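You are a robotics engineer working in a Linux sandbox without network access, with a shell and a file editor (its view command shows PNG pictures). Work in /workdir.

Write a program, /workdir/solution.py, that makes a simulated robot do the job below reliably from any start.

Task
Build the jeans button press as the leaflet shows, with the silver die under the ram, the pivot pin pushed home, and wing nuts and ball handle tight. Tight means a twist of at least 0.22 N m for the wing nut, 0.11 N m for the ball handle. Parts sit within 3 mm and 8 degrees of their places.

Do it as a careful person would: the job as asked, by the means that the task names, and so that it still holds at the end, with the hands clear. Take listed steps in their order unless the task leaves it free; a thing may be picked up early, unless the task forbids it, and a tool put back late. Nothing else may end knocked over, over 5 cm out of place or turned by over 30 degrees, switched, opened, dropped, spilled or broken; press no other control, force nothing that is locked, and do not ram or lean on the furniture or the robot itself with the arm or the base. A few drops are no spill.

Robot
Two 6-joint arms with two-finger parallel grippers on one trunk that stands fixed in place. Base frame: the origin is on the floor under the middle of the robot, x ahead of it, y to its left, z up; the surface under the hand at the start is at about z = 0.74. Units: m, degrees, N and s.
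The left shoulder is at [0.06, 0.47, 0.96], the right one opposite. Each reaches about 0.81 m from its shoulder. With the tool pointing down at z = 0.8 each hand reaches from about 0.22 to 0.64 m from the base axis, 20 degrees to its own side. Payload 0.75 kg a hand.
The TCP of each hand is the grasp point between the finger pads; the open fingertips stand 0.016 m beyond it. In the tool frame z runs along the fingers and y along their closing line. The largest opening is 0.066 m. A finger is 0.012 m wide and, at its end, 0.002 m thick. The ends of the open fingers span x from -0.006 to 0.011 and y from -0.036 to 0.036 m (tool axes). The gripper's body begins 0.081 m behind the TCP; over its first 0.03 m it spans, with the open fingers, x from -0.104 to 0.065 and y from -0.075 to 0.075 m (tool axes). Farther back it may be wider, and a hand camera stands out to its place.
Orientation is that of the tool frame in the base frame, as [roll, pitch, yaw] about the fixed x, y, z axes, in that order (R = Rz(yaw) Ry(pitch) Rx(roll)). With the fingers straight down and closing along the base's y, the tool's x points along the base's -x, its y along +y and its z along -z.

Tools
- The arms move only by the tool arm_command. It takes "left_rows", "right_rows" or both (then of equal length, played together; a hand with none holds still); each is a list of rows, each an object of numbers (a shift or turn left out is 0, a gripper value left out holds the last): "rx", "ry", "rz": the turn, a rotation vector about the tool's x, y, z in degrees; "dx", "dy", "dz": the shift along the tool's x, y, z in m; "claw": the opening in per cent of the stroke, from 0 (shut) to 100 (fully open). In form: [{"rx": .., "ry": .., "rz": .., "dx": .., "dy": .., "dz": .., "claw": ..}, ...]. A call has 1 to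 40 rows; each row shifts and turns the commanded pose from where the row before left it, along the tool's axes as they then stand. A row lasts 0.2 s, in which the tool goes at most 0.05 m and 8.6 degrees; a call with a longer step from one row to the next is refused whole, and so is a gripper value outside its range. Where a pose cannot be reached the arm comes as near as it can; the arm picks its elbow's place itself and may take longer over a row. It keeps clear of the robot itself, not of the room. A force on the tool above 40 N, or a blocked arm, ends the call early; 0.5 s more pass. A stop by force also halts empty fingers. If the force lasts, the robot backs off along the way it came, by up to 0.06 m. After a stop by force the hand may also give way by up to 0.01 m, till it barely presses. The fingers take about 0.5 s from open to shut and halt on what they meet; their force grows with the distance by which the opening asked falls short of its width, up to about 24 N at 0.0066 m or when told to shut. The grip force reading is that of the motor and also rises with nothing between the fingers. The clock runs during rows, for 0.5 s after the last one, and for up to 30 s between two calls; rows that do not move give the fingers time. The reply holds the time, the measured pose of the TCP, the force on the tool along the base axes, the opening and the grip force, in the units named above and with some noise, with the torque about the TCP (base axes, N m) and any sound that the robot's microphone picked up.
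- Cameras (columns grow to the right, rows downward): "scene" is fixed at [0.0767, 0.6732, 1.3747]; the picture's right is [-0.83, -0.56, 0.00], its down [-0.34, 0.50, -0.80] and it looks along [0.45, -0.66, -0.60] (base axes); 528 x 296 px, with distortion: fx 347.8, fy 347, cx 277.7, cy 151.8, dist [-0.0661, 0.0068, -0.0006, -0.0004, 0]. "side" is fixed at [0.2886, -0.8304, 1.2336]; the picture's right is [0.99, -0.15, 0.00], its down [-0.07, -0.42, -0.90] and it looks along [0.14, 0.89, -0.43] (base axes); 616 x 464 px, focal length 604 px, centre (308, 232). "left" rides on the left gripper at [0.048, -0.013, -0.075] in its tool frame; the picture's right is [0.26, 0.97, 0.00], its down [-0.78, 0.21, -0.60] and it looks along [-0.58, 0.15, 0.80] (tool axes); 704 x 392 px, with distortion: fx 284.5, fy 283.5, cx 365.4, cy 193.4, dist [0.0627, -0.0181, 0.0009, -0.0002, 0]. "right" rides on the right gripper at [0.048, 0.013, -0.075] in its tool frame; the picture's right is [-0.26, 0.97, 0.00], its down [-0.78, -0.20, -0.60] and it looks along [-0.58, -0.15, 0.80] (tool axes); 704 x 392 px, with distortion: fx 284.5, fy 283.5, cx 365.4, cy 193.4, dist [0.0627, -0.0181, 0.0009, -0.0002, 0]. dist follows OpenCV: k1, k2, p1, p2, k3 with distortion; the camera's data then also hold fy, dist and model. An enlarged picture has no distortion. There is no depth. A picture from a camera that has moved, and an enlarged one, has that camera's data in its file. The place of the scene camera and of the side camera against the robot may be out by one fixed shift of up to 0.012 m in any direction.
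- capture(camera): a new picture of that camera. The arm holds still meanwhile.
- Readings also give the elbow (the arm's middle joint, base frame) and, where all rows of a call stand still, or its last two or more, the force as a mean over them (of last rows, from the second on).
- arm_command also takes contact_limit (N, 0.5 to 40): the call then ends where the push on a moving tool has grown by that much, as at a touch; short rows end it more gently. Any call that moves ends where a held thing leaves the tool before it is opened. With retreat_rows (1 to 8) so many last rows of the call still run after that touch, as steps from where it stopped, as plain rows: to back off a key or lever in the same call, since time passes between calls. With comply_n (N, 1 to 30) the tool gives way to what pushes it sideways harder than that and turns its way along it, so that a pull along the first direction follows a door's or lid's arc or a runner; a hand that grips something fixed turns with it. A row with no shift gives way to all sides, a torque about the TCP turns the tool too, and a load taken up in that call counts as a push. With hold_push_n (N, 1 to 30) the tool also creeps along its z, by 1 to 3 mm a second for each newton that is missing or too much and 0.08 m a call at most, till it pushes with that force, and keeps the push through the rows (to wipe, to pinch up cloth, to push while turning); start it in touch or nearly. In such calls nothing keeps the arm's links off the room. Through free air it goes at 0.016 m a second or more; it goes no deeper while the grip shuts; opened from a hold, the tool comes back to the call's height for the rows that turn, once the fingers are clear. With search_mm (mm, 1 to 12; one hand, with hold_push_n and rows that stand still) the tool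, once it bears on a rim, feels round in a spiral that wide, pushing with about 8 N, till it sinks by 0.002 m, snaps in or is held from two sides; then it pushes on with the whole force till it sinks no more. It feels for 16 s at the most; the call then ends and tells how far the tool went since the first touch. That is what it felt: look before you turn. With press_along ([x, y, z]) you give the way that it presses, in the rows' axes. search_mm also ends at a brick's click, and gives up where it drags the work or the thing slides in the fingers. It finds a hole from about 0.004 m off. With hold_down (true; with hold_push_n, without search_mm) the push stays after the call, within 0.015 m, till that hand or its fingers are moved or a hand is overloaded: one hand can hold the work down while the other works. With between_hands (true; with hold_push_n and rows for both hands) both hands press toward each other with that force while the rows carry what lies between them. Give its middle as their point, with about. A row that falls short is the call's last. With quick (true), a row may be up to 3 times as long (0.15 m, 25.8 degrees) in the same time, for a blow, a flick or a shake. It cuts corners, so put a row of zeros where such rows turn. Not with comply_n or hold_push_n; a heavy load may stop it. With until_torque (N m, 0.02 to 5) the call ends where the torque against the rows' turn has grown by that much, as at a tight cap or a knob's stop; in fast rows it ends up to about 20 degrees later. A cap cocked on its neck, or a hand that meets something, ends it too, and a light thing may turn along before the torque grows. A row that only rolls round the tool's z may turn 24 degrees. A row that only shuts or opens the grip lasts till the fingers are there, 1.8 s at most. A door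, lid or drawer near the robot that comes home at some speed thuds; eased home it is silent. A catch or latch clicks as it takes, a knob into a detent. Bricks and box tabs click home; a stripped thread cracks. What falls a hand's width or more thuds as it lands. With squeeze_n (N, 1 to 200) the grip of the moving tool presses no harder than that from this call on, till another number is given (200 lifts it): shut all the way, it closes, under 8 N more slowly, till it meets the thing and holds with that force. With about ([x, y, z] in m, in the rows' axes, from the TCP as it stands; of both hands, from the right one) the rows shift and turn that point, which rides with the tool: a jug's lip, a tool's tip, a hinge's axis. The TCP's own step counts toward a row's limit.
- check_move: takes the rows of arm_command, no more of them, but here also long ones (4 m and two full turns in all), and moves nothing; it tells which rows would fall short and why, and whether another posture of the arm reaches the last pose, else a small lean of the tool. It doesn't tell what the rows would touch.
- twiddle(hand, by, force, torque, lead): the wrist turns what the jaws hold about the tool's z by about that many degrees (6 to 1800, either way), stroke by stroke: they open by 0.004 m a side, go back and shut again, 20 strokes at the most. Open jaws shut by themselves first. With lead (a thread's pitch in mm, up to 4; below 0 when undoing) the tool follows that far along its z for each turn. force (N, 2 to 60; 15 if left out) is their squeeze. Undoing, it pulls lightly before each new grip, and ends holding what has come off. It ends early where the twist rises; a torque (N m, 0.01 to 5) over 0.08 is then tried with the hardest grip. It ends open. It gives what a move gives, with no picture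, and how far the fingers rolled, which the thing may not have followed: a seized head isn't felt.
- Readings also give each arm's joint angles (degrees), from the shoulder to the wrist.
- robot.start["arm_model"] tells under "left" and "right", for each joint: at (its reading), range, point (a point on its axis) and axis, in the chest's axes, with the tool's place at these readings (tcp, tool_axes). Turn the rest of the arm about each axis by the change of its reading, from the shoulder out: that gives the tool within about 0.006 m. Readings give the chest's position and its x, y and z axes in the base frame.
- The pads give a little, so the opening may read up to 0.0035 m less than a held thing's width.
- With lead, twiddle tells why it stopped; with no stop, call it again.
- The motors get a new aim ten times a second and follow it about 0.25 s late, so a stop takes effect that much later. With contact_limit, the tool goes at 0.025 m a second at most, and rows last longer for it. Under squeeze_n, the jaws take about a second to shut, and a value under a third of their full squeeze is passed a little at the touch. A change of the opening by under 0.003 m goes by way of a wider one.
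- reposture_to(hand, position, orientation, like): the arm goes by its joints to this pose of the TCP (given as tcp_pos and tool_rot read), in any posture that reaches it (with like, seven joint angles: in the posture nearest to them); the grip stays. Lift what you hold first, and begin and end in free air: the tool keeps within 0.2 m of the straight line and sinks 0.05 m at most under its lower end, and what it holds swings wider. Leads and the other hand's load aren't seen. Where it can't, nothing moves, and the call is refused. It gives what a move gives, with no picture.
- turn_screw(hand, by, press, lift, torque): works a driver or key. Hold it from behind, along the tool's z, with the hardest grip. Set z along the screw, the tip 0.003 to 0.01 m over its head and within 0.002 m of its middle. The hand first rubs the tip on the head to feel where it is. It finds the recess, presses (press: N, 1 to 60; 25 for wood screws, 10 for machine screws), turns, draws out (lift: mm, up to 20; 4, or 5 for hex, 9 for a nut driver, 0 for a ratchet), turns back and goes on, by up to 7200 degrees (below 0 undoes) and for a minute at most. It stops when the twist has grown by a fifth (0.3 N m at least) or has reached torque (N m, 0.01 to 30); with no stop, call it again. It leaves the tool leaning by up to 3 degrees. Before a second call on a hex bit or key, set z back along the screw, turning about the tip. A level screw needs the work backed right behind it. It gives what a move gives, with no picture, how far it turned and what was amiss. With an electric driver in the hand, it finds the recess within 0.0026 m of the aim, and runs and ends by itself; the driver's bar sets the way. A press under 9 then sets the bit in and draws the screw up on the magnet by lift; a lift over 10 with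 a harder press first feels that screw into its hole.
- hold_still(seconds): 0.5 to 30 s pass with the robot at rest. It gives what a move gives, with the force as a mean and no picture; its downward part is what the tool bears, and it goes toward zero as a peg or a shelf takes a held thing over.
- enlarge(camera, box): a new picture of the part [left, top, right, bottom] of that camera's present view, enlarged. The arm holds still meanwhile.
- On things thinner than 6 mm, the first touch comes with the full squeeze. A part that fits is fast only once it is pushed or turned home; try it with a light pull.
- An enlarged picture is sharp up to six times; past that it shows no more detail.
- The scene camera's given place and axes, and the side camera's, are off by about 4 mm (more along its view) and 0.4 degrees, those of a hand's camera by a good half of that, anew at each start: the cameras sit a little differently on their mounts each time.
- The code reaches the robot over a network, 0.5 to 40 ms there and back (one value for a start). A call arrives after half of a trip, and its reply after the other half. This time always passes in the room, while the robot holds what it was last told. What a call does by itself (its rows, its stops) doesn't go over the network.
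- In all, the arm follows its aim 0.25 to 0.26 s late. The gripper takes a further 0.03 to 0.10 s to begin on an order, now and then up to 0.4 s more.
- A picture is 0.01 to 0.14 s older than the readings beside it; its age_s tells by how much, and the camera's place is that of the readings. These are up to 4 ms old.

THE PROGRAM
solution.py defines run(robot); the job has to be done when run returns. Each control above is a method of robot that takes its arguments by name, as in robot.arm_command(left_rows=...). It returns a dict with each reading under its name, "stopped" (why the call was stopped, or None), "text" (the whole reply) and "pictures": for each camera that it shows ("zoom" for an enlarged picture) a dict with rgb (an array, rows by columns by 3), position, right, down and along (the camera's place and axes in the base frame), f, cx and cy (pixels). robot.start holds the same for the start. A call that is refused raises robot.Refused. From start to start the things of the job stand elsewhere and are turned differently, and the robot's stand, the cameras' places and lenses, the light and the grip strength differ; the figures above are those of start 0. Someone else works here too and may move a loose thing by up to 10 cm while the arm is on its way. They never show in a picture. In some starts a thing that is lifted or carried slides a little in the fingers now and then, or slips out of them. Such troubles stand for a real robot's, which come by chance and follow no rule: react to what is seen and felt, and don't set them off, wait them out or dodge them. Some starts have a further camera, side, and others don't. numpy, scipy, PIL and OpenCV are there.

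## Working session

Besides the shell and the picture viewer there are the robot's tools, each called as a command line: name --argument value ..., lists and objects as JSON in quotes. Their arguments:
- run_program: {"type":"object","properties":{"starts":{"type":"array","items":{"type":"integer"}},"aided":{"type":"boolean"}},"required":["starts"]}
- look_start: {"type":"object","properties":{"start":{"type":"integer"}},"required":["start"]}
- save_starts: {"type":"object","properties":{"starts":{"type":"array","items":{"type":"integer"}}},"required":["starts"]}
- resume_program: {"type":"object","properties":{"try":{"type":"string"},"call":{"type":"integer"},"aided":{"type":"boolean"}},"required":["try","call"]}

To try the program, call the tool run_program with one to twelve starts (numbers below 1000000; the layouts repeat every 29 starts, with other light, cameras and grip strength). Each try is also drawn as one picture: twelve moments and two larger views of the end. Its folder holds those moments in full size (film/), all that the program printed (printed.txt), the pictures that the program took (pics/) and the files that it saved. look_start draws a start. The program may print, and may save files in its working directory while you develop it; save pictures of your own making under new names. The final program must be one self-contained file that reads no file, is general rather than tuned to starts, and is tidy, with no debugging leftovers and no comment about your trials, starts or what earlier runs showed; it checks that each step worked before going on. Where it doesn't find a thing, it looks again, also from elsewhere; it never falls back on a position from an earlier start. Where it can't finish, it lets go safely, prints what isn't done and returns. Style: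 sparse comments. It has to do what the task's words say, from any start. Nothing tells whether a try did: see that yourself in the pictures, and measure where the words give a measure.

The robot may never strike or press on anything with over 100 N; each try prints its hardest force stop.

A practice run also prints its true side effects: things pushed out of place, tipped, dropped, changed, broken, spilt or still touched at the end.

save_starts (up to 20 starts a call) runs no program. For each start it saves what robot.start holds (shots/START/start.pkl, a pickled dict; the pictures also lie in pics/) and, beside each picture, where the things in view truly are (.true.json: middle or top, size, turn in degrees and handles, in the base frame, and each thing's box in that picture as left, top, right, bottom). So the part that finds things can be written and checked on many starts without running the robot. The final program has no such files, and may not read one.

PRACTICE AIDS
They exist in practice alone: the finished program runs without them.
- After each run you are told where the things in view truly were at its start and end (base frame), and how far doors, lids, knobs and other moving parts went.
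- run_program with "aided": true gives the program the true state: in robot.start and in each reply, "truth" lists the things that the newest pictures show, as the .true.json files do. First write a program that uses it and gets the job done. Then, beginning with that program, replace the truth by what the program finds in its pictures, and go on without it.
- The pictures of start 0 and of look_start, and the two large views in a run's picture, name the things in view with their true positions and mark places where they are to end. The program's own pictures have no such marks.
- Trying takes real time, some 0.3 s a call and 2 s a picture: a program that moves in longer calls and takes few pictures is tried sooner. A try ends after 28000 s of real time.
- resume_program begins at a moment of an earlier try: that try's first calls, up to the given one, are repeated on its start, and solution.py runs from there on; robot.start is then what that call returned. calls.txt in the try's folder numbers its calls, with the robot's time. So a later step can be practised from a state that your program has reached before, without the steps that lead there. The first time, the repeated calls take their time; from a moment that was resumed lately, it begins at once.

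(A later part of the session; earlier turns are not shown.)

```bash
cd /workdir; cat src/kin.py src/arm.py
```

```text
import copy
import functools
import itertools
import math

import numpy as np
import cv2
from scipy.optimize import linprog
from scipy.spatial import ConvexHull, cKDTree
from scipy.spatial.transform import Rotation

UP = np.array([0.0, 0.0, 1.0])
DEG = math.pi / 180
BOARD_Z, TABLE_Z, GRID = 0.746, 0.740, 0.02
STROKE = 0.066


def unit(v):
    v = np.asarray(v, float)
    return v / max(np.linalg.norm(v), 1e-12)


def rot(v):
    return cv2.Rodrigues(np.asarray(v, float))[0]


def rotvec(R):
    return Rotation.from_matrix(R).as_rotvec()


def rot_y(a):
    c, s = math.cos(a), math.sin(a)
    return np.array([[c, 0, s], [0, 1, 0], [-s, 0, c]])


def rot_z(a):
    c, s = math.cos(a), math.sin(a)
    return np.array([[c, -s, 0], [s, c, 0], [0, 0, 1]])


def pose(R=None, p=(0, 0, 0)):
    T = np.eye(4)
    if R is not None:
        T[:3, :3] = R
    T[:3, 3] = p
    return T


def inv(T):
    return pose(T[:3, :3].T, -T[:3, :3].T @ T[:3, 3])


def apply(T, P):
    return np.asarray(P, float) @ T[:3, :3].T + T[:3, 3]


def shifted(T, d):
    return pose(T[:3, :3], T[:3, 3] + np.asarray(d, float))


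def at(T, x, y, z, R=None):
    return T @ pose(R, np.array([x, y, z]) / 1000)


def wrap(a):
    return (a + math.pi) % (2 * math.pi) - math.pi


def tool_axes(yaw, tilt, roll=0.0):
    """Fingers down, leaning by tilt so that they point toward yaw."""
    return rot_z(yaw) @ rot_y(math.pi - tilt) @ rot_z(roll)


def angle_between(A, B):
    return math.acos(max(-1.0, min(1.0, (np.sum(A[:3, :3] * B[:3, :3]) - 1) / 2)))


def between(A, B, share):
    return pose(A[:3, :3] @ rot(rotvec(A[:3, :3].T @ B[:3, :3]) * share), A[:3, 3] + (B[:3, 3] - A[:3, 3]) * share)


def turned(T, centre, turn):
    R = rot(turn)
    return pose(R, centre - R @ centre) @ T


def matched(T, other):
    """T, spun about its own z to be as like the other pose as it can."""
    M = T[:3, :3].T @ other[:3, :3]
    return T @ pose(rot_z(math.atan2(M[1, 0] - M[0, 1], M[0, 0] + M[1, 1])))


class Chain:
    UPPER, FORE, HAND, CRANK = 0.3059, 0.300, 0.1997, 11.31 * DEG
    LOW = np.radians([-150, -95, 11.31, -172, -103, -173])
    HIGH = np.radians([150, 70, 170, 172, 124, 173])

    def __init__(self, shoulder):
        self.shoulder = np.asarray(shoulder, float)

    def frames(self, q):
        A = rot_z(q[0])
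        elbow = self.shoulder + A @ rot_y(q[1] + self.CRANK)[:, 2] * self.UPPER
        F = A @ rot_y(q[1] + q[2])
        wrist = elbow + F[:, 2] * self.FORE
        G = F @ rot_z(q[3])
        R = G @ rot_y(q[4]) @ rot_z(q[5])
        axes = np.array([UP, A[:, 1], A[:, 1], F[:, 2], G[:, 1], R[:, 2]])
        points = np.array([self.shoulder, self.shoulder, elbow, wrist, wrist, wrist])
        return pose(R, wrist + R[:, 2] * self.HAND), axes, points

    def fk(self, q):
        return self.frames(q)[0]

    def solve(self, T, near=None):
        """Elbow-up joint angles for one pose or many, and the wrist's distance from the shoulder."""
        w = T[..., :3, 3] - T[..., :3, 2] * self.HAND - self.shoulder
        stretch = np.linalg.norm(w, axis=-1)
        a, b, d = self.UPPER, self.FORE, np.clip(stretch, 0.1, 0.605)
        lean = np.arctan2(np.hypot(w[..., 0], w[..., 1]), w[..., 2])
        q0 = np.arctan2(w[..., 1], w[..., 0])
        q1 = lean - np.arccos((a * a + d * d - b * b) / (2 * a * d)) - self.CRANK
        q2 = np.pi - np.arccos((a * a + b * b - d * d) / (2 * a * b)) + self.CRANK
        c0, s0, c, s = (f(q)[..., None] for q in (q0, q1 + q2) for f in (np.cos, np.sin))
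        out, side, up = c0 * T[..., 0, :3] + s0 * T[..., 1, :3], c0 * T[..., 1, :3] - s0 * T[..., 0, :3], T[..., 2, :3]
        under, along = c * out - s * up, s * out + c * up
        q3, q5 = np.arctan2(side[..., 2], under[..., 2]), np.arctan2(along[..., 1], -along[..., 0])
        q4 = np.arccos(np.clip(along[..., 2], -1, 1))
        flip = np.abs(q3 * 0.75 if near is None else wrap(q3 - near[3])) > np.pi / 2
        return np.stack([q0, q1, q2, wrap(q3 + np.pi * flip), q4 * (1 - 2 * flip), wrap(q5 + np.pi * flip)], -1), stretch


MASS = {'frame': (0.55, (0.009, 0, 0.055)), 'ram': (0.1, (0, 0, 0.05)), 'lever': (0.12, (0.01, 0, 0.01))}
TIP = np.array([0.0032, 0, 0.0165])


class Setback(Exception):
    """A step did not work and has to be taken up again."""


class Halted(Setback):
    """A move was ended early by the robot."""


def weights(across, tilt, way=UP, along=None, twist=None):
    """Weights for a shift and a turn that matter from so many mm and degrees on, across and along a way."""
    A, W = np.outer(way, way), np.zeros((6, 6))
    W[:3, :3] = ((np.eye(3) - A) / across + A / (along or across)) * 1000
    W[3:, 3:] = ((np.eye(3) - np.outer(UP, UP)) / tilt + np.outer(UP, UP) / (twist or tilt)) / DEG
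    return W


class Arm:
    """One arm: its calibration against the board, and moves that allow for the joints' friction.

    The world's frame is the board's: its top is at BOARD_Z and its grid lines lie at multiples of GRID.
    """

    STICK = np.radians([0.2, 0.28, 0.35, 0.45, 0.35, 0.45])
    SPREAD = np.r_[np.full(6, 1.6 * DEG), np.full(3, 0.5 * DEG), np.full(3, 0.003), 0.1, 0.1, 0.005, 0.5 * DEG, 0.5 * DEG]

    def __init__(self, robot, side):
        self.robot, self.side = robot, side
        self.sign = 1 if side == 'left' else -1
        start = robot.start
        self.chain = Chain(np.round(np.add(start['arm_model'][side]['point'][1], start['chest position']), 3))
        self.take(start)
        self.aim = self.told
        self.lens = inv(self.told) @ View(start['pictures'][side]).told
        self.bias = np.zeros(6)
        self.adopt(np.zeros(17))
        self.sightings, self.tip, self.grey = [], TIP, np.full(3, 110.0)
        self.learnt = np.zeros((2, 6))
        self.held = self.hold = None
        self.in_step = self.parked = False

    def take(self, reply):
        side = self.side
        self.told = pose(Rotation.from_euler('xyz', reply[side + '_tool_rot'], degrees=True).as_matrix(), reply[side + '_tcp_pos'])
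        q = np.radians(np.delete(reply[side + '_joint angles'], 2)) * [-self.sign, 1, 1, -self.sign, 1, -self.sign]
        T, axes, points = self.chain.frames(q)
        J = np.vstack([np.cross(axes, T[:3, 3] - points).T * 14, axes.T, np.eye(6)])
        miss = np.r_[(self.told[:3, 3] - T[:3, 3]) * 14, rotvec(self.told[:3, :3] @ T[:3, :3].T), np.zeros(6)]
        self.q = q + np.linalg.lstsq(J, miss, rcond=None)[0]
        self.width = reply[side + '_gripper_width']
        self.torque = np.array(reply[side + '_ft_torque'])

    def adopt(self, errors):
        """Takes these errors of the joints' zeros, the camera's turn and shift, and the arm's own shift and tilt."""
        self.errors = errors
        self.mount = pose(rot(errors[6:9]), errors[9:12])
        self.stand = shifted(turned(np.eye(4), self.chain.shoulder, np.r_[errors[15:], 0]), errors[12:15])

    def fk(self, q):
        return self.stand @ self.chain.fk(q + self.errors[:6])

    def solve(self, T, near=None):
        """Joint readings for one pose or many, the stretch of the arm, and how far the joints are from their limits."""
        q, stretch = self.chain.solve(inv(self.stand) @ T, near)
        q = q - self.errors[:6]
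        return q, stretch, np.minimum(q - Chain.LOW, Chain.HIGH - q).min(-1)

    def ik(self, T, near=None, reach=0.6):
        q, stretch, spare = self.solve(T, near)
        return q if 0.15 < stretch < reach and spare > 0 else None

    @property
    def heavy(self):
        return bool(self.held) and self.held[0].kind == 'frame'

    @property
    def twist(self):
        """The torque with which the tool turns clockwise about the vertical: the mean of two ways to reckon it."""
        along = self.told[:3, 2]
        return (self.torque[2] + self.torque @ along / along[2]) / 2

    @property
    def tool(self):
        return self.fk(self.q)

    def camera(self, q, told):
        return self.fk(q) @ self.mount @ inv(self.chain.fk(q)) @ nudge(told, -self.bias)

    def eye(self, tool):
        return tool @ self.mount @ self.lens

    def facing(self, point, distance, yaw, slant, spin=0.0):
        """The tool's pose at which its camera sees the point above the fingers, looking toward yaw."""
        ray = rot_z(yaw) @ [math.sin(slant), 0, -math.cos(slant)]
        right = rot(ray * spin) @ rot_z(yaw)[:, 1]
        R = np.column_stack([right, np.cross(ray, right), ray]) @ rot([-0.38, 0, 0])
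        return pose(R, point - ray * distance) @ inv(self.eye(np.eye(4)))

    def _seen(self, picture):
        view = View(picture)
        view.arm, view.q = self, self.q
        view.fingers = fingers(round(self.width * 1000))
        return self.locate(view)

    def locate(self, view):
        view.T = self.camera(view.q, view.told)
        view.tool = view.T @ inv(self.eye(np.eye(4)))
        view.blockers, view.grey = [(view.fingers, view.tool, 0.0005)], self.grey
        return view

    def look(self):
        return self._seen(self.robot.capture(camera=self.side)['pictures'][self.side])

    def zoom(self, points, border=0.008):
        """An enlarged picture of these points, or None if they are out of view."""
        whole = View(self.robot.start['pictures'][self.side])
        whole.T = self.eye(self.tool)
        px = whole.project(points)
        if not whole.inside(px).any():
            return None
        size = np.array([whole.w, whole.h])
        rim = border * whole.f[0] / np.linalg.norm(np.mean(points, 0) - whole.T[:3, 3])
        low, high = np.maximum(px.min(0) - rim, 0), np.minimum(px.max(0) + rim, size)
        half = size / 2 * np.clip(np.max((high - low) / size), 1 / 5, 1)
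        centre = np.clip((low + high) / 2, half, size - half)
        return self.enlarged([*(centre - half), *(centre + half)])

    def enlarged(self, box):
        return self._seen(self.robot.enlarge(camera=self.side, box=[float(v) for v in box])['pictures']['zoom'])

    def _misses(self, errors):
        """How far the fingertips and the camera's poses are from where these errors put them."""
        self.adopt(errors)
        misses = [np.r_[TIP - apply(self.mount, self.tip), 0, 0, 0]]
        for q, told, T, _ in self.sightings:
            C = self.camera(q, told)
            misses.append(np.r_[T[:3, 3] - C[:3, 3], rotvec(T[:3, :3] @ C[:3, :3].T)])
        return np.array(misses)

    def _solve(self, rounds, blur=0.0):
        """Fits the arm's errors to the sightings; blur is the further doubt about their place along the board."""
        errors = self.errors
        slopes = (self._misses(errors)[..., None] - np.stack([self._misses(errors + d * 1e-5) for d in np.eye(len(errors))], -1)) * 1e5
        noises = [np.eye(6) * 0.00025 ** 2] + [noise + np.diag([blur ** 2] * 2 + [0] * 4) for *_, noise in self.sightings]
        for gate in rounds:
            H, pull = np.diag(self.SPREAD ** -2), -errors / self.SPREAD ** 2
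            misses = self._misses(errors)
            misses[1:, :2] = (misses[1:, :2] + GRID / 2) % GRID - GRID / 2
            for miss, noise, J in zip(misses, noises, slopes):
                W = np.linalg.inv(noise)
                W = W / (1 + miss @ W @ miss / gate)
                H, pull = H + J.T @ W @ J, pull + J.T @ W @ miss
            errors = errors + np.linalg.solve(H, pull)
        self.adopt(errors)

    def shift(self, x, y):
        self.adopt(self.errors + np.r_[np.zeros(12), x, y, 0, 0, 0])

    def sight(self, view):
        """Notes where the board's grid puts the camera of this picture."""
        found = fit_grid(view, view.T)
        if found is not None:
            noise = 6 * np.linalg.inv(found[1] + np.eye(6)) + np.diag([0.0003] * 3 + [0.06 * DEG] * 3) ** 2
            self.sightings.append((view.q, view.told, found[0], noise))
        return found is not None

    def calibrate(self, views):
        """Works out the arm's errors, up to whole squares, from pictures of the board made with open fingers."""
        self.gauge_lens(views)
        if sum(self.sight(view) for view in views) < 5:
            raise Setback('the board is not to be seen')
        self._solve((1e5, 1e3, 100, 30), blur=1.0)
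        phases = np.exp(2j * np.pi / GRID * self._misses(self.errors)[1:, :2])
        self.shift(*np.angle(phases.sum(0)) * GRID / (2 * np.pi))
        self._solve((30, 30), blur=0.003)
        self._solve((100, 30, 30))
        self._solve((30, 30))
        self.grey = np.median(np.vstack([ground_colours(view) for view in views if not view.dist.any()]), 0)

    def gauge_lens(self, views):
        """Takes the camera's place on the hand, and the bias of its readings, from pictures made at rest."""
        due = [self.chain.fk(view.q) @ self.lens for view in views]
        A = np.vstack([np.hstack([T[:3, :3], np.eye(3)]) for T in due] + [0.3 * np.eye(6)])
        misses = [np.column_stack([view.told[:3, 3] - T[:3, 3], rotvec(view.told[:3, :3] @ T[:3, :3].T)]) for view, T in zip(views, due)]
        x = np.linalg.lstsq(A, np.vstack(misses + [np.zeros((6, 2))]), rcond=None)[0]
        self.lens, self.bias = self.lens @ pose(rot(x[:3, 1]), x[:3, 0]), x[3:].T.ravel()
        mounted = [copy.copy(view) for view in views if not view.dist.any()]
        for view in mounted:
            view.T, view.blockers = self.lens, []
        self.tip = apply(fit_shape(mounted, fingers(66.5), np.eye(4), leeway(4, 0.4), 0.005, pivot=TIP)[0], TIP)

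    def turned_to(self, limb, R, near):
        """The joint angles with this waist, shoulder and elbow at which the tool's axes are R, or None."""
        T = self.fk(np.r_[limb, 0, 0, 0])
        return self.ik(pose(R, T[:3, 3] + (R[:, 2] - T[:3, 2]) * Chain.HAND), near, 0.605)

    def toil(self, q, held):
        """The shoulder's load as a share of what it is sure to lift."""
        return -self.band(q, held)[0, 1] / (4.55 * DEG) + self.learnt[0, 1] / (4.55 * DEG)

    def band(self, q, held=None):
        """How far the aim must lead each joint to turn it backward and forward."""
        T, axes, points = self.chain.frames(q)
        out = np.cross(axes[1], UP)
        elbow, wrist, tip = (np.array([points[2], points[3], T[:3, 3]]) - points[0]) @ out
        weight = 4.7 * elbow + 5.5 * (wrist - elbow) + 1.3 * (tip - wrist)
        sag = np.zeros(6)
        if held or self.held:
            kind, G = held or (self.held[0].kind, self.held[1])
            mass, centre = MASS.get(kind, (0.02, (0, 0, 0)))
            sag = np.sum(np.cross(apply(T @ G, centre) - points, UP * 9.8 * mass) * axes, 1)
        edges = np.radians([[-0.13, -weight, -0.55, 0, -0.25, -0.1], [0.13, 0.45 - 0.35 * weight, -0.05, 0, 0.05, 0.1]])
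        return edges + sag / [[1e9, 74, 170, 32, 75, 15], [1e9, 210, 280, 32, 75, 15]] + self.learnt

    def _order(self, aim):
        """Gives the motors these angles; for short ways only."""
        self.aim = self.chain.fk(aim)
        like = np.insert(np.degrees(aim) * [-self.sign, 1, 1, -self.sign, 1, -self.sign], 2, 0)
        self._check(self.robot.reposture_to(
            hand=self.side, position=self.aim[:3, 3].tolist(), like=like.tolist(),
            orientation=Rotation.from_matrix(self.aim[:3, :3]).as_euler('xyz', degrees=True).tolist()))
        self.in_step = True

    def resync(self):
        self._order(self.q + self.band(self.q).mean(0))

    def _check(self, reply):
        self.take(reply)
        if reply['stopped']:
            self.aim, self.in_step = self.chain.fk(self.q + self.band(self.q).mean(0)), False
            raise Halted(reply['stopped'])

    def _send(self, rows, **options):
        for first in range(0, len(rows), 40):
            self._check(self.robot.arm_command(**{self.side + '_rows': rows[first:first + 40]}, **options))

    def _rows_to(self, q):
        return self._rows_toward(self.chain.fk(q))

    def _rows_toward(self, goal):
        start, rows = self.aim, []
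        count = 1 + int(max(np.linalg.norm(goal[:3, 3] - start[:3, 3]) / 0.048, angle_between(start, goal) / (8.4 * DEG)))
        for k in range(count):
            T = between(start, goal, (k + 1) / count)
            step = inv(self.aim) @ T
            rows.append(dict(zip(('dx', 'dy', 'dz', 'rx', 'ry', 'rz'), np.r_[step[:3, 3], np.degrees(rotvec(step[:3, :3]))].tolist())))
            self.aim = T
        return rows

    def drive(self, path, pace=0.03, free=True, rest=False, opening=None, corners=False, **options):
        """Follows joint waypoints at pace m a row. In free air the friction is learnt; rest takes the strain off at the end."""
        first = last = self.q
        way, rows = np.full(6, 0.5), []
        for goal in path:
            A, B = self.chain.fk(last), self.chain.fk(goal)
            turn = max(angle_between(A, B), np.abs(goal - last).max() * 0.7)
            count = 1 + int(max(np.linalg.norm(B[:3, 3] - A[:3, 3]) / pace, turn / min(7.5 * DEG, pace * 5)))
            before, way = way, np.where(np.abs(goal - last) > 0.02 * DEG, goal > last, way)
            for k in range(0 if corners or before[1] == 0.5 else 1, count + 1):
                q = last + (goal - last) * k / count
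                low, high = self.band(q)
                rows += self._rows_to(q + low + (high - low) * way)
            first, last = last, goal
        rows += [{}]
        if rest:
            rows += self._rows_to(last + (low + high) / 2)
        if opening is not None:
            rows[0]['claw'] = min(100.0, 100 * opening / STROKE)
        self._send(rows, **options)
        if free:
            self._learn(first, last, way, 0.3 if rest else 0.6)

    def _learn(self, first, goal, way, gain):
        T, axes, points = self.chain.frames(self.q)
        short = goal - self.q
        short[:3] = np.linalg.solve(np.cross(axes, T[:3, 3] - points)[:3].T, self.chain.fk(goal)[:3, 3] - T[:3, 3])
        short = np.clip(short, -0.8 * DEG, 0.8 * DEG)
        self.learnt[:, 3:] += 0.12 * short[3:] * (abs(goal[4]) > 0.4)
        for j in range(3):
            if way[j] != 0.5:
                self.learnt[int(way[j]), j] += short[j] * gain * (1 if abs(goal[j] - first[j]) > 0.2 * DEG else 0.5)

    def line(self, T, start=None, q=None):
        """Joint waypoints of a straight way to T, or None."""
        start, q = (self.tool, self.q) if start is None else (start, q)
        count = 1 + int(max(np.linalg.norm(T[:3, 3] - start[:3, 3]) / 0.012, angle_between(start, T) / (6 * DEG)))
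        path = []
        for k in range(count):
            before, q = q, self.ik(between(start, T, (k + 1) / count), q, 0.604)
            if q is None or np.abs(q - before).max() > 0.6:
                return None
            path.append(q)
        return path

    def slide(self, T, **options):
        path = self.line(T)
        if path is None:
            raise Halted('out of reach')
        self.drive(path, **options)

    def levers(self, point):
        """How a point of the tool shifts and turns with each joint."""
        T, axes, points = self.chain.frames(self.q)
        return np.vstack([np.cross(axes, apply(T, point) - points).T, axes.T])

    def step(self, change, free=True, keep=0.5):
        """Turns the joints a little; keep is the share of their last shortfall that is still pushed for."""
        before, (low, high) = self.q, self.band(self.q)
        aim, sign = self.chain.solve(self.aim, before)[0], np.sign(change) * (np.abs(change) > 0.02 * DEG)
        edge = np.where(sign > 0, high, low)
        lead = change + keep * sign * np.maximum(sign * (aim - before - edge), 0)
        aim = np.where(sign == 0, aim, before + edge + lead)
        self._order(aim)
        left = (lead - self.q + before) * sign
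        moved = (self.q - before) * sign > 0.4 * self.STICK
        gain = free * np.where(moved, 0.35, 0.3 * (left > self.STICK)) * np.abs(sign)
        self.learnt[(sign > 0).astype(int), np.arange(6)] += gain * sign * np.clip(left, -0.6 * DEG, 0.6 * DEG)

    def nudge(self, shift, turn, point, weights, free=True, keep=0.5):
        """Shifts and turns the tool a little about a point, with the joints whose sticking matters least."""
        A, wanted = weights @ self.levers(point), weights @ np.r_[shift, turn]
        lag = self.chain.solve(self.aim, self.q)[0] - self.q
        low, high = self.band(self.q)
        options = []
        for moving in itertools.product((0, 1), (0, 1), (0, 1), (0, 1), (0, 1), (1,)):
            B = A * moving
            change = np.linalg.solve(B.T @ B + np.eye(6) / (3 * DEG) ** 2, B.T @ wanted)
            slack = np.maximum(np.where(change > 0, high - lag, lag - low), 0)
            doubt = (0.3 * self.STICK) ** 2 + (0.12 * slack) ** 2 + (self.heavy and change[1] < 0) * np.eye(6)[1]
            options.append((np.sum((B @ change - wanted) ** 2) + np.sum(B * B, 0) @ doubt, change))
        self.step(min(options[1:], key=lambda option: option[0])[1], free, keep)

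    def miss(self, T, point):
        """The shift of a point of the tool, and the turn, that would bring it to T."""
        now = self.tool
        return apply(T, point) - apply(now, point), rotvec(T[:3, :3] @ now[:3, :3].T)

    def settle(self, T, within=0.001, point=(0.003, 0, 0.012), tries=8):
        """Corrects till the given point of the tool is that near its place in T."""
        for _ in range(tries):
            shift, turn = self.miss(T, point)
            if np.linalg.norm(shift) < within:
                return True
            self.nudge(shift * min(1, 0.008 / np.linalg.norm(shift)), turn, point, weights(0.5, 0.8))
        return False

    def jaws(self, opening, squeeze=200):
        self._send([{'claw': min(100.0, 100 * opening / STROKE)}], squeeze_n=squeeze)
```

```bash
cd /workdir; cat src/scene.py src/shapes.py src/fit.py
```

```text
X, Y, Z = (1, 0, 0), (0, 1, 0), (0, 0, 1)
# Where a part is gripped: centre, closing axis, width, how far the fingertips reach past the centre (mm), and a price.
GRIPS = {
    'frame': [((28, 0, 134), X, 27.4, 13, 0), ((22, 0, 134), Y, 26, 13, 0.4)],
    'washer': [((0, 0, 1), Y, 18, 2.5, 0)],
    'wing nut': [((0, 0, 12.5), X, 33.6, 5, 0), ((0, 0, 7), Y, 14, 3, 0), ((0, 0, 7), (1, 2, 0), 14, 3, 2), ((0, 0, 7), (-1, 2, 0), 14, 3, 2)],
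    'silver die': [((0, 0, 19.5), Y, 22, 5, 0)],
    'brass die': [((0, 0, 19.5), Y, 18, 5, 0)],
    'black die': [((0, 0, 19.5), Y, 18, 5, 0)],
    'spring': [((0, 0, 17), Y, 18.4, 5, 0)],
    'ram': [((0, 0, 80), Y, 22, 6, 0)],
    'lever': [((10, 0, 12), Y, 11.6, 5.5, 0), ((10, 0, 9.3), Z, 18.6, 3, 1)],
    'pin': [((0, 0, 41), Y, 17, 4.5, 0)],
    'ball': [((0, 0, 21.5), Y, 32, 7, 0)],
}
# The ways a part can rest on the table, as turns about its x and y (degrees).
RESTS = {
    'frame': [(0, 0), (85, 0), (-85, 0)],
    'washer': [(0, 0)],
    'wing nut': [(0, 0), (121, 0), (180, 0)],
    'silver die': [(0, 0), (0, 90), (0, 180)],
    'brass die': [(0, 0), (0, 90), (0, 180)],
    'black die': [(0, 0), (0, 90), (0, 180)],
    'spring': [(0, 0), (0, 90)],
    'ram': [(0, 0), (0, 86), (0, 180)],
    'lever': [(0, 0), (90, 0), (-90, 0)],
    'pin': [(90, 0), (180, 0)],
    'ball': [(0, 0), (0, 69), (0, 180)],
}
# The ways a part may be put down between two grips, and their prices.
PAUSES = {
    'frame': [((0, 0), 0)], 'washer': [((0, 0), 3)], 'wing nut': [((0, 0), 0), ((121, 0), 3), ((22, 0), 2)],
    'silver die': [((0, 0), 1), ((0, 90), 1)], 'brass die': [((0, 0), 1), ((0, 90), 1)], 'black die': [((0, 0), 1), ((0, 90), 1)],
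    'spring': [((0, 0), 0), ((0, 90), 2)], 'ram': [((0, 86), 0)], 'lever': [((0, 0), 0), ((90, 0), 2), ((-90, 0), 2)],
    'pin': [((90, 0), 0)], 'ball': [((0, 0), 0), ((0, 69), 3)],
}
# Patches of the board (cm from its middle), in each of which the freest spot is a place to put things down.
CELLS = (((-17, -14, -11), (-8, -4, 0, 4), (7, 9, 11), (13, 15)),
         ((-29, -26, -23), (-20, -17, -14), (-11, -8, -5), (-2, 0, 2), (5, 8, 11), (14, 17, 20), (23, 26, 29)))
SPINS = {'frame': 1, 'lever': 1, 'wing nut': 2}
LIFT = 0.03


def lattice(centre, half, step, z=BOARD_Z):
    xs, ys = (np.arange(-h, h + step / 2, step) + c for c, h in zip(centre, np.broadcast_to(half, 2)))
    return np.stack(np.meshgrid(xs, ys, z, indexing='ij'), -1).reshape(-1, 3)


class Part:
    def __init__(self, kind, T=None):
        self.kind, self.shape, self.T = kind, SHAPES[kind], T
        self.built = False

    @property
    def centre(self):
        return apply(self.T, self.shape.middle)


class Scene:
    def __init__(self):
        self.board, self.holders, self.base = Part('board'), Part('holders'), Part('base')
        self.parts = [Part(kind) for kind in ('frame', 'washer', 'washer', 'wing nut', 'wing nut', 'silver die', 'brass die',
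                                              'black die', 'spring', 'ram', 'lever', 'pin', 'ball')]
        self.frame = self.parts[0]

    def things(self, *but):
        return [p for p in [self.holders, self.base] + self.parts if p.T is not None and p not in but]

    def points(self, *but):
        P = np.vstack([apply(p.T, p.shape.skin) for p in self.things(*but)])
        return P[P[:, 2] > BOARD_Z + 0.001]

    def level(self, P, rim=0.0):
        on_board = np.all(np.abs(P[..., :2] - self.board.T[:2, 3]) < np.add((0.21, 0.34), rim), -1)
        return np.where(on_board, BOARD_Z, TABLE_Z)

    def support(self, P):
        """The height of what a thing at these places would lie on."""
        z = self.level(P)
        for part in [self.holders, self.base] + [self.frame] * self.frame.built:
            local = np.abs(apply(inv(part.T), P)[..., None, :2] - part.shape.decks[:, :2]) < part.shape.decks[:, 2:4]
            z = np.maximum(z, (local.all(-1) * (part.T[2, 3] + part.shape.decks[:, 4])).max(-1))
        return z

    def lattice(self, centre, half, step):
        places = lattice(centre, half, step)
        places[:, 2] = self.support(places)
        return places

    def room(self, P):
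        """The least gap between these points and the table, the leaflet behind the board, and the robot's stand."""
        leaflet = self.board.T[0, 3] + 0.222 + 0.45 * (P[:, 2] - TABLE_Z) - P[:, 0]
        return min((P[:, 2] - self.level(P, 0.002)).min(), leaflet.min(), np.maximum(P[:, 0] - 0.205, P[:, 2] - 0.86).min())

    def rest(self, kind, way, yaw, place, lean=True):
        """The pose of a part that rests with its middle over this place; over an edge it leans."""
        shape, R = SHAPES[kind], rot_z(yaw) @ rot(np.radians([*way, 0]))
        x, y = np.asarray(place)[:2] - (R @ shape.middle)[:2]
        T = pose(R, [x, y, self.support(np.r_[place[:2], BOARD_Z]) - (shape.corners @ R[2]).min()])
        if lean and kind in MASS:
            P, centre = apply(T, shape.skin), apply(T, MASS[kind][1])
            P = P[P[:, 2] < P[:, 2].min() + 0.001]
            if np.ptp(self.support(P)) > 0.001:
                A = np.column_stack([np.ones(len(P)), np.cross(P - centre, UP)[:, :2]])
                rise, a, b = linprog([1, 0, 0], -A, P[:, 2] - self.support(P), bounds=[(None, None), (-0.2, 0.2), (-0.2, 0.2)]).x
                T = shifted(turned(T, np.r_[centre[:2], P[:, 2].min()], (a, b, 0)), UP * rise)
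        return T


class Space:
    """The free room for one arm, among the given points."""

    def __init__(self, scene, arm, points):
        self.scene, self.arm, self.points = scene, arm, points
        self.high = points[points[:, 2] > 0.82]
        self.palm = palm(-arm.sign)

    def gap(self, T, opening, held=None):
        local = apply(inv(T), self.points)
        local = local[(np.abs(local - (-0.02, 0, -0.11)) < (0.115, 0.1, 0.155)).all(1)]
        gap = 0.025
        for shape, spare, near in ((fingers(round(opening * 1000)), 0, (local[:, 2] > -0.1) & (np.abs(local[:, 0]) < 0.055)),
                                   (self.palm, 0.005, local[:, 2] < -0.045)):
            gap = min(gap, self.scene.room(apply(T, shape.corners)) - spare)
            if near.any():
                gap = min(gap, shape.gap(local[near]).min() - spare)
        if held is not None:
            gap = min(gap, self.gap_of(held[0], T @ held[1]))
        return gap

    def gap_of(self, shape, T, table=True):
        local = apply(inv(T), self.points)
        local = local[np.abs(local - shape.middle).max(1) < shape.radius + 0.02]
        return min(self.scene.room(apply(T, shape.corners)) if table else 1, shape.gap(local).min() if len(local) else 1)

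    def forearm(self, q):
        elbow, wrist = apply(self.arm.stand, self.arm.chain.frames(q)[2][2:4])
        if not len(self.high):
            return 1.0
        share = np.clip((self.high - elbow) @ (wrist - elbow) / 0.09, 0, 1)
        return np.linalg.norm(self.high - elbow - share[:, None] * (wrist - elbow), axis=1).min() - 0.045

    def route(self, start, goal, opening, held=None, margin=0.018):
        """Joint waypoints that keep clear of everything, or None."""
        arm = self.arm

        def gap(q):
            return min(self.gap(arm.fk(q), opening, held), self.forearm(q))

        ends = [(arm.fk(q), min(gap(q), 0.004) - 0.0015) for q in (start, goal)]

        def free(q):
            T = arm.fk(q)
            need = min([margin] + [least + 7 * margin * np.linalg.norm(T[:3, 3] - E[:3, 3]) for E, least in ends])
            return T[0, 3] > 0.17 and T[1, 3] * arm.sign > -0.36 and gap(q) >= need

        def clear(a, b):
            count = 2 + int(np.abs(b - a) @ (0.7, 0.7, 0.5, 0.25, 0.25, 0.12) / 0.012)
            return all(free(a + (b - a) * k / count) for k in sorted(range(1, count + 1), key=lambda k: -(k & -k)))

        def exits(q):
            T, found = arm.fk(q), []
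            ways = [UP, -T[:3, 2]] + [unit(v * (1, 1, 0)) for v in (-T[:3, 2], T[:3, 3] - self.scene.base.centre)]
            for far, way in [(0, UP)] + list(itertools.product((0.04, 0.09), ways)):
                out = arm.ik(shifted(T, way * far), q)
                if out is None or np.abs(out - q).max() > 0.7 or (far and not clear(q, out)):
                    continue
                path = [out] if far else []
                found.append((far, path))
                for k in range(1, 5):
                    higher = out - np.radians([0, 7, 0, 0, 0, 0])
                    if not clear(out, higher):
                        break
                    out = higher
                    found.append((far + 0.06 * k + 0.01, path + [out]))
            return found

        if clear(start, goal):
            return [goal]
        pairs = sorted(itertools.product(exits(start), exits(goal)), key=lambda p: p[0][0] + p[1][0])
        for (_, out), (_, home) in pairs[:60] + pairs[60::5]:
            if clear((out or [start])[-1], (home or [goal])[-1]):
                return out + home[::-1] + [goal]
        return self.route(start, goal, opening, held, margin / 2) if margin > 0.005 else None

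    def carry(self, start, goal, hold, G):
        """Joint waypoints that bear the frame upright and spare the shoulder, or None."""
        arm, held = self.arm, ('frame', G)
        A, B = arm.fk(start), arm.fk(goal)
        M = B[:3, :3] @ A[:3, :3].T
        yaw = math.atan2(M[1, 0] - M[0, 1], M[0, 0] + M[1, 1])
        ends = [(T, min(self.gap(T, hold.width, (SHAPES['frame'], G)), 0.004) - 0.002) for T in (A, B)]

        def follow(lift, turn):
            up = np.array([0, 0, -lift * DEG])
            limbs, path = [start[:3], start[:3] + up, goal[:3] + up, goal[:3]], [start]
            for leg in range(3):
                count = 1 + int(max(np.abs(limbs[leg + 1] - limbs[leg]).max() / 0.03, (leg == 1) * abs(turn) / 0.07))
                for share in np.arange(1, count + 1) / count:
                    done = np.clip(leg - 1 + share, 0, 1)
                    R = rot_z(turn * done) @ between(A, pose(rot_z(-yaw)) @ B, done)[:3, :3]
                    q = arm.turned_to(limbs[leg] + (limbs[leg + 1] - limbs[leg]) * share, R, path[-1])
                    if q is None or np.abs(q - path[-1]).max() > 0.35:
                        return None
                    if q[1] < min(start[1] - 0.005, path[-1][1] - 1e-6) and arm.toil(q, held) > 0.97:
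                        return None
                    path.append(q)
            return path[1:] if np.abs(path[-1] - goal).max() < 0.01 else None

        def free(q, margin):
            T = arm.fk(q)
            need = min([margin] + [least + 12 * margin * np.linalg.norm(T[:3, 3] - E[:3, 3]) for E, least in ends])
            return min(self.gap(T, hold.width, (SHAPES['frame'], G)), self.forearm(q)) >= need

        paths = [follow(lift, turn) for lift in (0, 4, 8, 12, 17, 23) for turn in (yaw, yaw - math.copysign(2 * math.pi, yaw))]
        return next((path for margin in (0.024, 0.012) for path in paths[2:] + paths[:2] if path and all(free(q, margin) for q in path)), None)


class Solid:
    """A convex body, given by its corners in mm."""

    def __init__(self, corners):
        P = self.corners = np.asarray(corners, float) / 1000
        hull = ConvexHull(P)
        eq = hull.equations
        self.planes = eq[np.unique(np.round(eq * [1, 1, 1, 100], 3), axis=0, return_index=True)[1]]
        face, k = np.nonzero(hull.neighbors > np.arange(len(eq))[:, None])
        edges = np.stack([P[hull.simplices[face, (k + 1) % 3]], P[hull.simplices[face, (k + 2) % 3]],
                          eq[face, :3], eq[hull.neighbors[face, k], :3]], 1)
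        self.edges = edges[np.sum(edges[:, 2] * edges[:, 3], 1) < 0.99999]
        self.triangles = P[hull.simplices]


def box(x0, x1, y0, y1, z0, z1):
    return Solid([(x, y, z) for x in (x0, x1) for y in (y0, y1) for z in (z0, z1)])


def slab(outline, y0, y1):
    return Solid([(x, y, z) for x, z in outline for y in (y0, y1)])


def lathe(profile, x=0, y=0, sides=24):
    turn = np.arange(sides) * 2 * np.pi / sides
    return Solid([(x + r * math.cos(a), y + r * math.sin(a), z) for r, z in profile for a in turn])


def ring(centre, diameter, normal=UP):
    """The rim of a hole or a mark on a flat face, as edges."""
    normal = unit(normal)
    u = unit(np.cross(normal, [0.9, 0.1, 0.3]))
    turn = np.linspace(0, 2 * np.pi, 25)[:, None]
    P = (centre + diameter / 2 * (np.cos(turn) * u + np.sin(turn) * np.cross(normal, u))) / 1000
    return np.stack([P[:-1], P[1:], np.tile(normal, (24, 1)), np.tile(normal, (24, 1))], 1)


class Shape:
    """Convex bodies joined to one thing."""

    def __init__(self, solids, rings=()):
        self.solids, self.rings = solids, list(rings)
        self.planes = np.vstack([s.planes for s in solids])
        self.firsts = np.cumsum([0] + [len(s.planes) for s in solids[:-1]])
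        self.edges = np.vstack([s.edges for s in solids] + list(rings))
        bend = np.sum(self.edges[:, 2] * self.edges[:, 3], 1)
        self.sharp = (bend < 0.8) | (bend > 0.999999)
        self.corners = np.vstack([s.corners for s in solids])
        self.middle = (self.corners.min(0) + self.corners.max(0)) / 2
        self.radius = np.linalg.norm(self.corners - self.middle, axis=1).max()

    def decks(self):
        """The middle, half sides and height of each body that stands on the ground."""
        spans = [(s.corners.min(0), s.corners.max(0)) for s in self.solids]
        return np.array([[*(low + high)[:2] / 2, *(high - low)[:2] / 2, high[2]] for low, high in spans if low[2] < 0.001])

    def gap(self, P):
        """How far points lie outside, at least."""
        return np.maximum.reduceat(P @ self.planes[:, :3].T + self.planes[:, 3], self.firsts, axis=1).min(1)

    def hides(self, P, eye, grow=-0.0002):
        start = P @ self.planes[:, :3].T + self.planes[:, 3] - grow
        fall = start - (self.planes[:, :3] @ eye + self.planes[:, 3] - grow)
        t = start / np.where(np.abs(fall) < 1e-12, 1e-12, fall)
        enter = np.maximum.reduceat(np.where(fall > -1e-12, t, 0), self.firsts, axis=1)
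        leave = np.minimum.reduceat(np.where(fall > -1e-12, 1, t), self.firsts, axis=1)
        return (np.maximum(enter, 0) < np.minimum(leave, 1)).any(1)

    def outline(self, eye, count):
        """Points on the edges that face eye, and the edges' directions."""
        E = self.edges
        front = np.einsum('ijk,ik->ij', E[:, 2:], eye - E[:, 0]) > 0
        E = E[(front[:, 0] != front[:, 1]) | (front[:, 0] & self.sharp)]
        along = E[:, 1] - E[:, 0]
        length = np.linalg.norm(np.cross(along, unit(eye - self.middle)), axis=1) + 1e-9
        ends = np.cumsum(length)
        at = (np.arange(count) + 0.5) * ends[-1] / count
        k = np.searchsorted(ends, at)
        return E[k, 1] - along[k] * ((ends[k] - at) / length[k])[:, None], along[k] / np.linalg.norm(along[k], axis=1, keepdims=True)

    def skin(self):
        step = 0.003 if self.radius < 0.06 else 0.005
        points = [self.corners]
        for tri in np.vstack([s.triangles for s in self.solids]):
            n = int(np.linalg.norm(tri - np.roll(tri, 1, 0), axis=1).max() / step) + 1
            i, j = np.triu_indices(n + 1)
            points.append(np.column_stack([i, j - i, n - j]) / n @ tri)
        points = np.vstack(points)
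        return points[np.unique(np.round(points / step), axis=0, return_index=True)[1]]


def joined(members):
    """One shape made of several, each with its pose."""
    return Shape([Solid(apply(T, solid.corners) * 1000) for shape, T in members for solid in shape.solids],
                 [np.hstack([apply(T, edges[:, :2]), edges[:, 2:] @ T[:3, :3].T]) for shape, T in members for edges in shape.rings])


def die(radius, recess):
    return Shape([lathe([(3, 0), (3.8, 0.8), (3.8, 9.4)], sides=12), lathe([(radius, 9.4), (radius, 25.4)])],
                 [ring((0, 0, 25.4), recess)] if recess else [])


WING = [(6, 0.5), (7, 0.5), (16.8, 7.7), (16.8, 17.1), (10.9, 17.1), (6, 9)]
SHAPES = {
    'base': Shape([box(-124.8, 124.8, -54.8, 54.8, 0, 20), lathe([(3, 20), (3, 26), (2, 27)], 62, 13, 12)]
                  + [lathe([(3, 20), (3, 38), (2, 39)], x, 13, 12) for x in (-80, 90)],
                  [ring((x, -35, 20), d) for x, d in ((-45, 8.6), (15, 8.6), (-27, 7.9), (33, 7.9))]),
    'frame': Shape([box(-99.9, 99.9, -24, 24, 0, 9.9), box(14.3, 41.7, -13, 13, 9.9, 146),
                    box(14.3, 41.7, 6.6, 13.4, 146, 170), box(14.3, 41.7, -13.4, -6.6, 146, 170),
                    slab([(0.5, 9.9), (14.3, 9.9), (14.3, 38.5)], -6, 6),
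                    slab([(-17, 86), (14.3, 69), (14.3, 111), (-17, 106.7)], -9.5, 9.5), lathe([(16, 76.3), (16, 115)], -30.2)],
                   [ring((x, 0, 9.9), d) for x, d in ((-85, 7), (85, 7), (57, 7), (-30, 8.4))] + [ring((-30.2, 0, 115), 22.8)]
                   + [ring((28, 13.4 * s, 158.2), 6.5, (0, s, 0)) for s in (-1, 1)]),
    'washer': Shape([lathe([(9, 0), (9, 2)])], [ring((0, 0, 2), 7.4), ring((0, 0, 0), 7.4, -UP)]),
    'wing nut': Shape([lathe([(7, 0), (7, 8.9)]), slab(WING, -1.3, 1.3), slab([(-x, z) for x, z in WING], -1.3, 1.3)],
                      [ring((0, 0, 8.9), 6.8), ring((0, 0, 0), 6.8, -UP)]),
    'silver die': die(11, 0),
    'brass die': die(9, 8),
    'black die': die(9, 12),
    'spring': Shape([lathe([(9.2, 0.3), (9.2, 25.3)])], [ring((0, 0, 24.5), 14), ring((0, 0, 1), 14, -UP)]),
    'ram': Shape([lathe([(5, 0), (6, 1), (6, 74)], sides=16), lathe([(11, 74), (11, 85), (10, 86)])]),
    'lever': Shape([slab([(-82, 0), (-82, 7.7), (-62, 7.7), (-62, 0)], -5.8, 5.8),
                    slab([(-62, 0), (-62, 7.7), (18, 19.8), (82, 19.8), (82, 0)], -5.8, 5.8),
                    lathe([(3, 7.7), (3, 15), (2, 16)], -72, 0, 12)], [ring((68.2, 5.8 * s, 10), 6.5, (0, s, 0)) for s in (-1, 1)]),
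    'pin': Shape([lathe([(1.7, 0), (2.9, 2), (2.9, 31)], sides=12), lathe([(9.2, 31), (9.2, 49), (8.2, 50)], sides=6)]),
    'ball': Shape([lathe([(9, 0), (9, 9)]), lathe([(9, 9), (14.7, 14.5), (16, 21.5), (13, 30.2), (6, 35)])], [ring((0, 0, 0), 7, -UP)]),
    'board': Shape([box(-210, 210, -340, 340, -6, 0)]),
    'holders': Shape([box(-164, -156, 30, 110, 0, 8), box(-105, 55, 250, 290, 0, 14), box(93, 127, 183, 217, 0, 30)],
                     [ring((x, 270, 14), 8.6) for x in (-80, -25, 30)] + [ring((110, 200, 30), 13)]),
}


@functools.lru_cache(None)
def fingers(opening):
    """Both fingers in the tool's frame, so many mm apart."""
    blade = [(x, y, 16.5) for x in (-2, 8.5) for y in (0, 2)] + [(x, y, -45) for x in (-17, 23) for y in (3, 24)]
    root = [(x, y, z) for x, z in ((23, -45), (32, -52), (32, -58), (24, -82), (-20, -82), (-22, -58), (-17, -45)) for y in (3, 25)]
    return Shape([Solid([(x, side * (opening / 2 + y), z) for x, y, z in part]) for part in (blade, root) for side in (1, -1)])


@functools.lru_cache(None)
def palm(lens_side):
    """The gripper's body, wrist and cameras."""
    return Shape([
        box(-24, 26, -75, 75, -112, -81), box(-38, 30, -30, 30, -150, -112), box(-38, 38, -32, 32, -240, -150),
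        slab([(26, -86), (44, -76), (55, -72), (66, -84), (55, -99), (26, -96)], 13 * lens_side - 13, 13 * lens_side + 13),
        slab([(-38, -118), (-58, -116), (-94, -99), (-110, -126), (-72, -148), (-38, -142)], -32, 32)])


def edge_points(view, shape, T, blockers, count):
    """The shape's visible edges: points in the world, their pixels, and unit normals in the picture."""
    eye = view.T[:3, 3]
    P, along = shape.outline(apply(inv(T), eye), count * (8 if shape.radius > 0.06 else 1))
    P, along = apply(T, P), along @ T[:3, :3].T
    px = view.project(P)
    keep = view.inside(px, 3) & ((P - eye) @ view.T[:3, 2] > 0.02)
    keep &= np.diff(np.floor(np.cumsum(keep) * min(1, count / (keep.sum() + 1e-9))), prepend=0) > 0
    for other, place, grow in [(shape, T, -0.0002)] + list(blockers) + view.blockers:
        if keep.any():
            back = inv(place)
            keep[keep] = ~other.hides(apply(back, P[keep]), apply(back, eye), grow)
    P, px = P[keep], px[keep]
    d = view.project(P + along[keep] * 1e-4) - px
    return P, px, d[:, ::-1] * [1, -1] / (np.linalg.norm(d, axis=1, keepdims=True) + 1e-9)


def edges_near(view, px, normal, reach, most=4):
    """Offsets along each normal at which the picture has an edge, and how clear these edges are."""
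    coarse = max(1.0, reach / 14)
    step = 0.7 * coarse
    offsets = np.arange(-int(reach / step) - 2, int(reach / step) + 3) * step
    line = px[:, None] + offsets[:, None] * normal[:, None]
    side = (normal[:, ::-1] * [1, -1])[:, None] * 1.6 * coarse
    img = view.blurred(0.7 * coarse)
    one, two, three = (sample(img, line + k * side) for k in (-1, 0, 1))
    mean = (one + two + three) / 3
    level = np.sqrt(mean[:, 1:-1].mean(2) / 120 + 0.15)
    across = np.linalg.norm(mean[:, 2:] - mean[:, :-2], axis=2) / level
    slant = np.linalg.norm(one - three, axis=2)[:, 1:-1] * (step / 1.6 / coarse) / level
    lo, mid, hi = across[:, :-2], across[:, 1:-1], across[:, 2:]
    clear = mid ** 2 / (mid ** 2 + 12 ** 2 + 12 * slant[:, 1:-1] ** 2) * ((mid > lo) & (mid >= hi))
    where = offsets[2:-2] + step * np.clip(0.5 * (lo - hi) / np.minimum(lo - 2 * mid + hi, -1e-6), -0.5, 0.5)
    clear = clear * view.inside(line[:, 2:-2], 1) * (0.5 + 0.5 * mid / (mid.max(1, keepdims=True) + 1e-6))
    best = np.argsort(-clear, axis=1)[:, :most]
    return np.take_along_axis(where, best, 1), np.take_along_axis(clear, best, 1)


def leeway(shift, turn, axes=np.eye(3)):
    """Information matrix of a pose known to so many mm and degrees along the given axes."""
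    B = np.kron(np.eye(2), axes)
    return B @ np.diag(1 / np.r_[np.broadcast_to(shift, 3) * 1e-3, np.radians(np.broadcast_to(turn, 3))] ** 2) @ B.T


def fit_shape(views, shape, T, prior, reach=0.004, blockers=(), count=260, pivot=None, expected=None):
    """Moves T till the shape's edges lie on those in the pictures.

    Returns the pose, the share of the edges that were found, and how many were in view.
    """
    pivot = shape.middle if pivot is None else np.asarray(pivot, float)
    expected = T if expected is None else expected
    share, total = 0.0, 0
    for span in (reach, reach * 0.6, max(reach * 0.25, 0.0006), 0.0005):
        centre = apply(T, pivot)
        rows = []
        for view in views:
            P, px, normal = edge_points(view, shape, T, blockers, count)
            if len(P) < 4:
                continue
            slope = np.column_stack([np.sum((view.project(P + e * 1e-5) - px) * normal, 1) for e in np.eye(3)]) * 1e5
            width = max(span * view.f[0] / np.linalg.norm(centre - view.T[:3, 3]), 2.0)
            rows.append((np.hstack([slope, np.cross(P - centre, slope)]), *edges_near(view, px, normal, width * 1.3),
                         np.full(len(P), width), np.full(len(P), max(0.7, 0.00015 * np.linalg.norm(slope, axis=1).mean()))))
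        if not rows:
            return T, 0.0, 0
        J, where, clear, width, floor = (np.concatenate(column) for column in zip(*rows))
        off = np.r_[centre - apply(expected, pivot), rotvec(T[:3, :3] @ expected[:3, :3].T)]
        x = np.zeros(6)
        for part in (0.6, 0.5, 0.4, 0.3, 0.25, 0.2):
            sigma = np.maximum(width * part, floor)
            miss = where - (J @ x)[:, None]
            like = clear * np.exp(-0.5 * (miss / sigma[:, None]) ** 2)
            like /= like.sum(1, keepdims=True) + 0.15
            w = like.sum(1) / (2.5 * floor * np.sqrt(sigma / floor)) ** 2
            pull = np.sum(like * miss, 1) / (like.sum(1) + 1e-9)
            x += np.linalg.solve((J.T * w) @ J + prior, J.T @ (w * pull) - prior @ (off + x))
        R = rot(x[3:])
        T = pose(R, centre + x[:3] - R @ centre) @ T
        miss = (where - (J @ x)[:, None]) / (1.6 * floor[:, None])
        share, total = float(np.mean(np.max(np.minimum(clear * 1.6, 1) * np.exp(-0.5 * miss ** 2), 1))), len(J)
    return T, share, total
```

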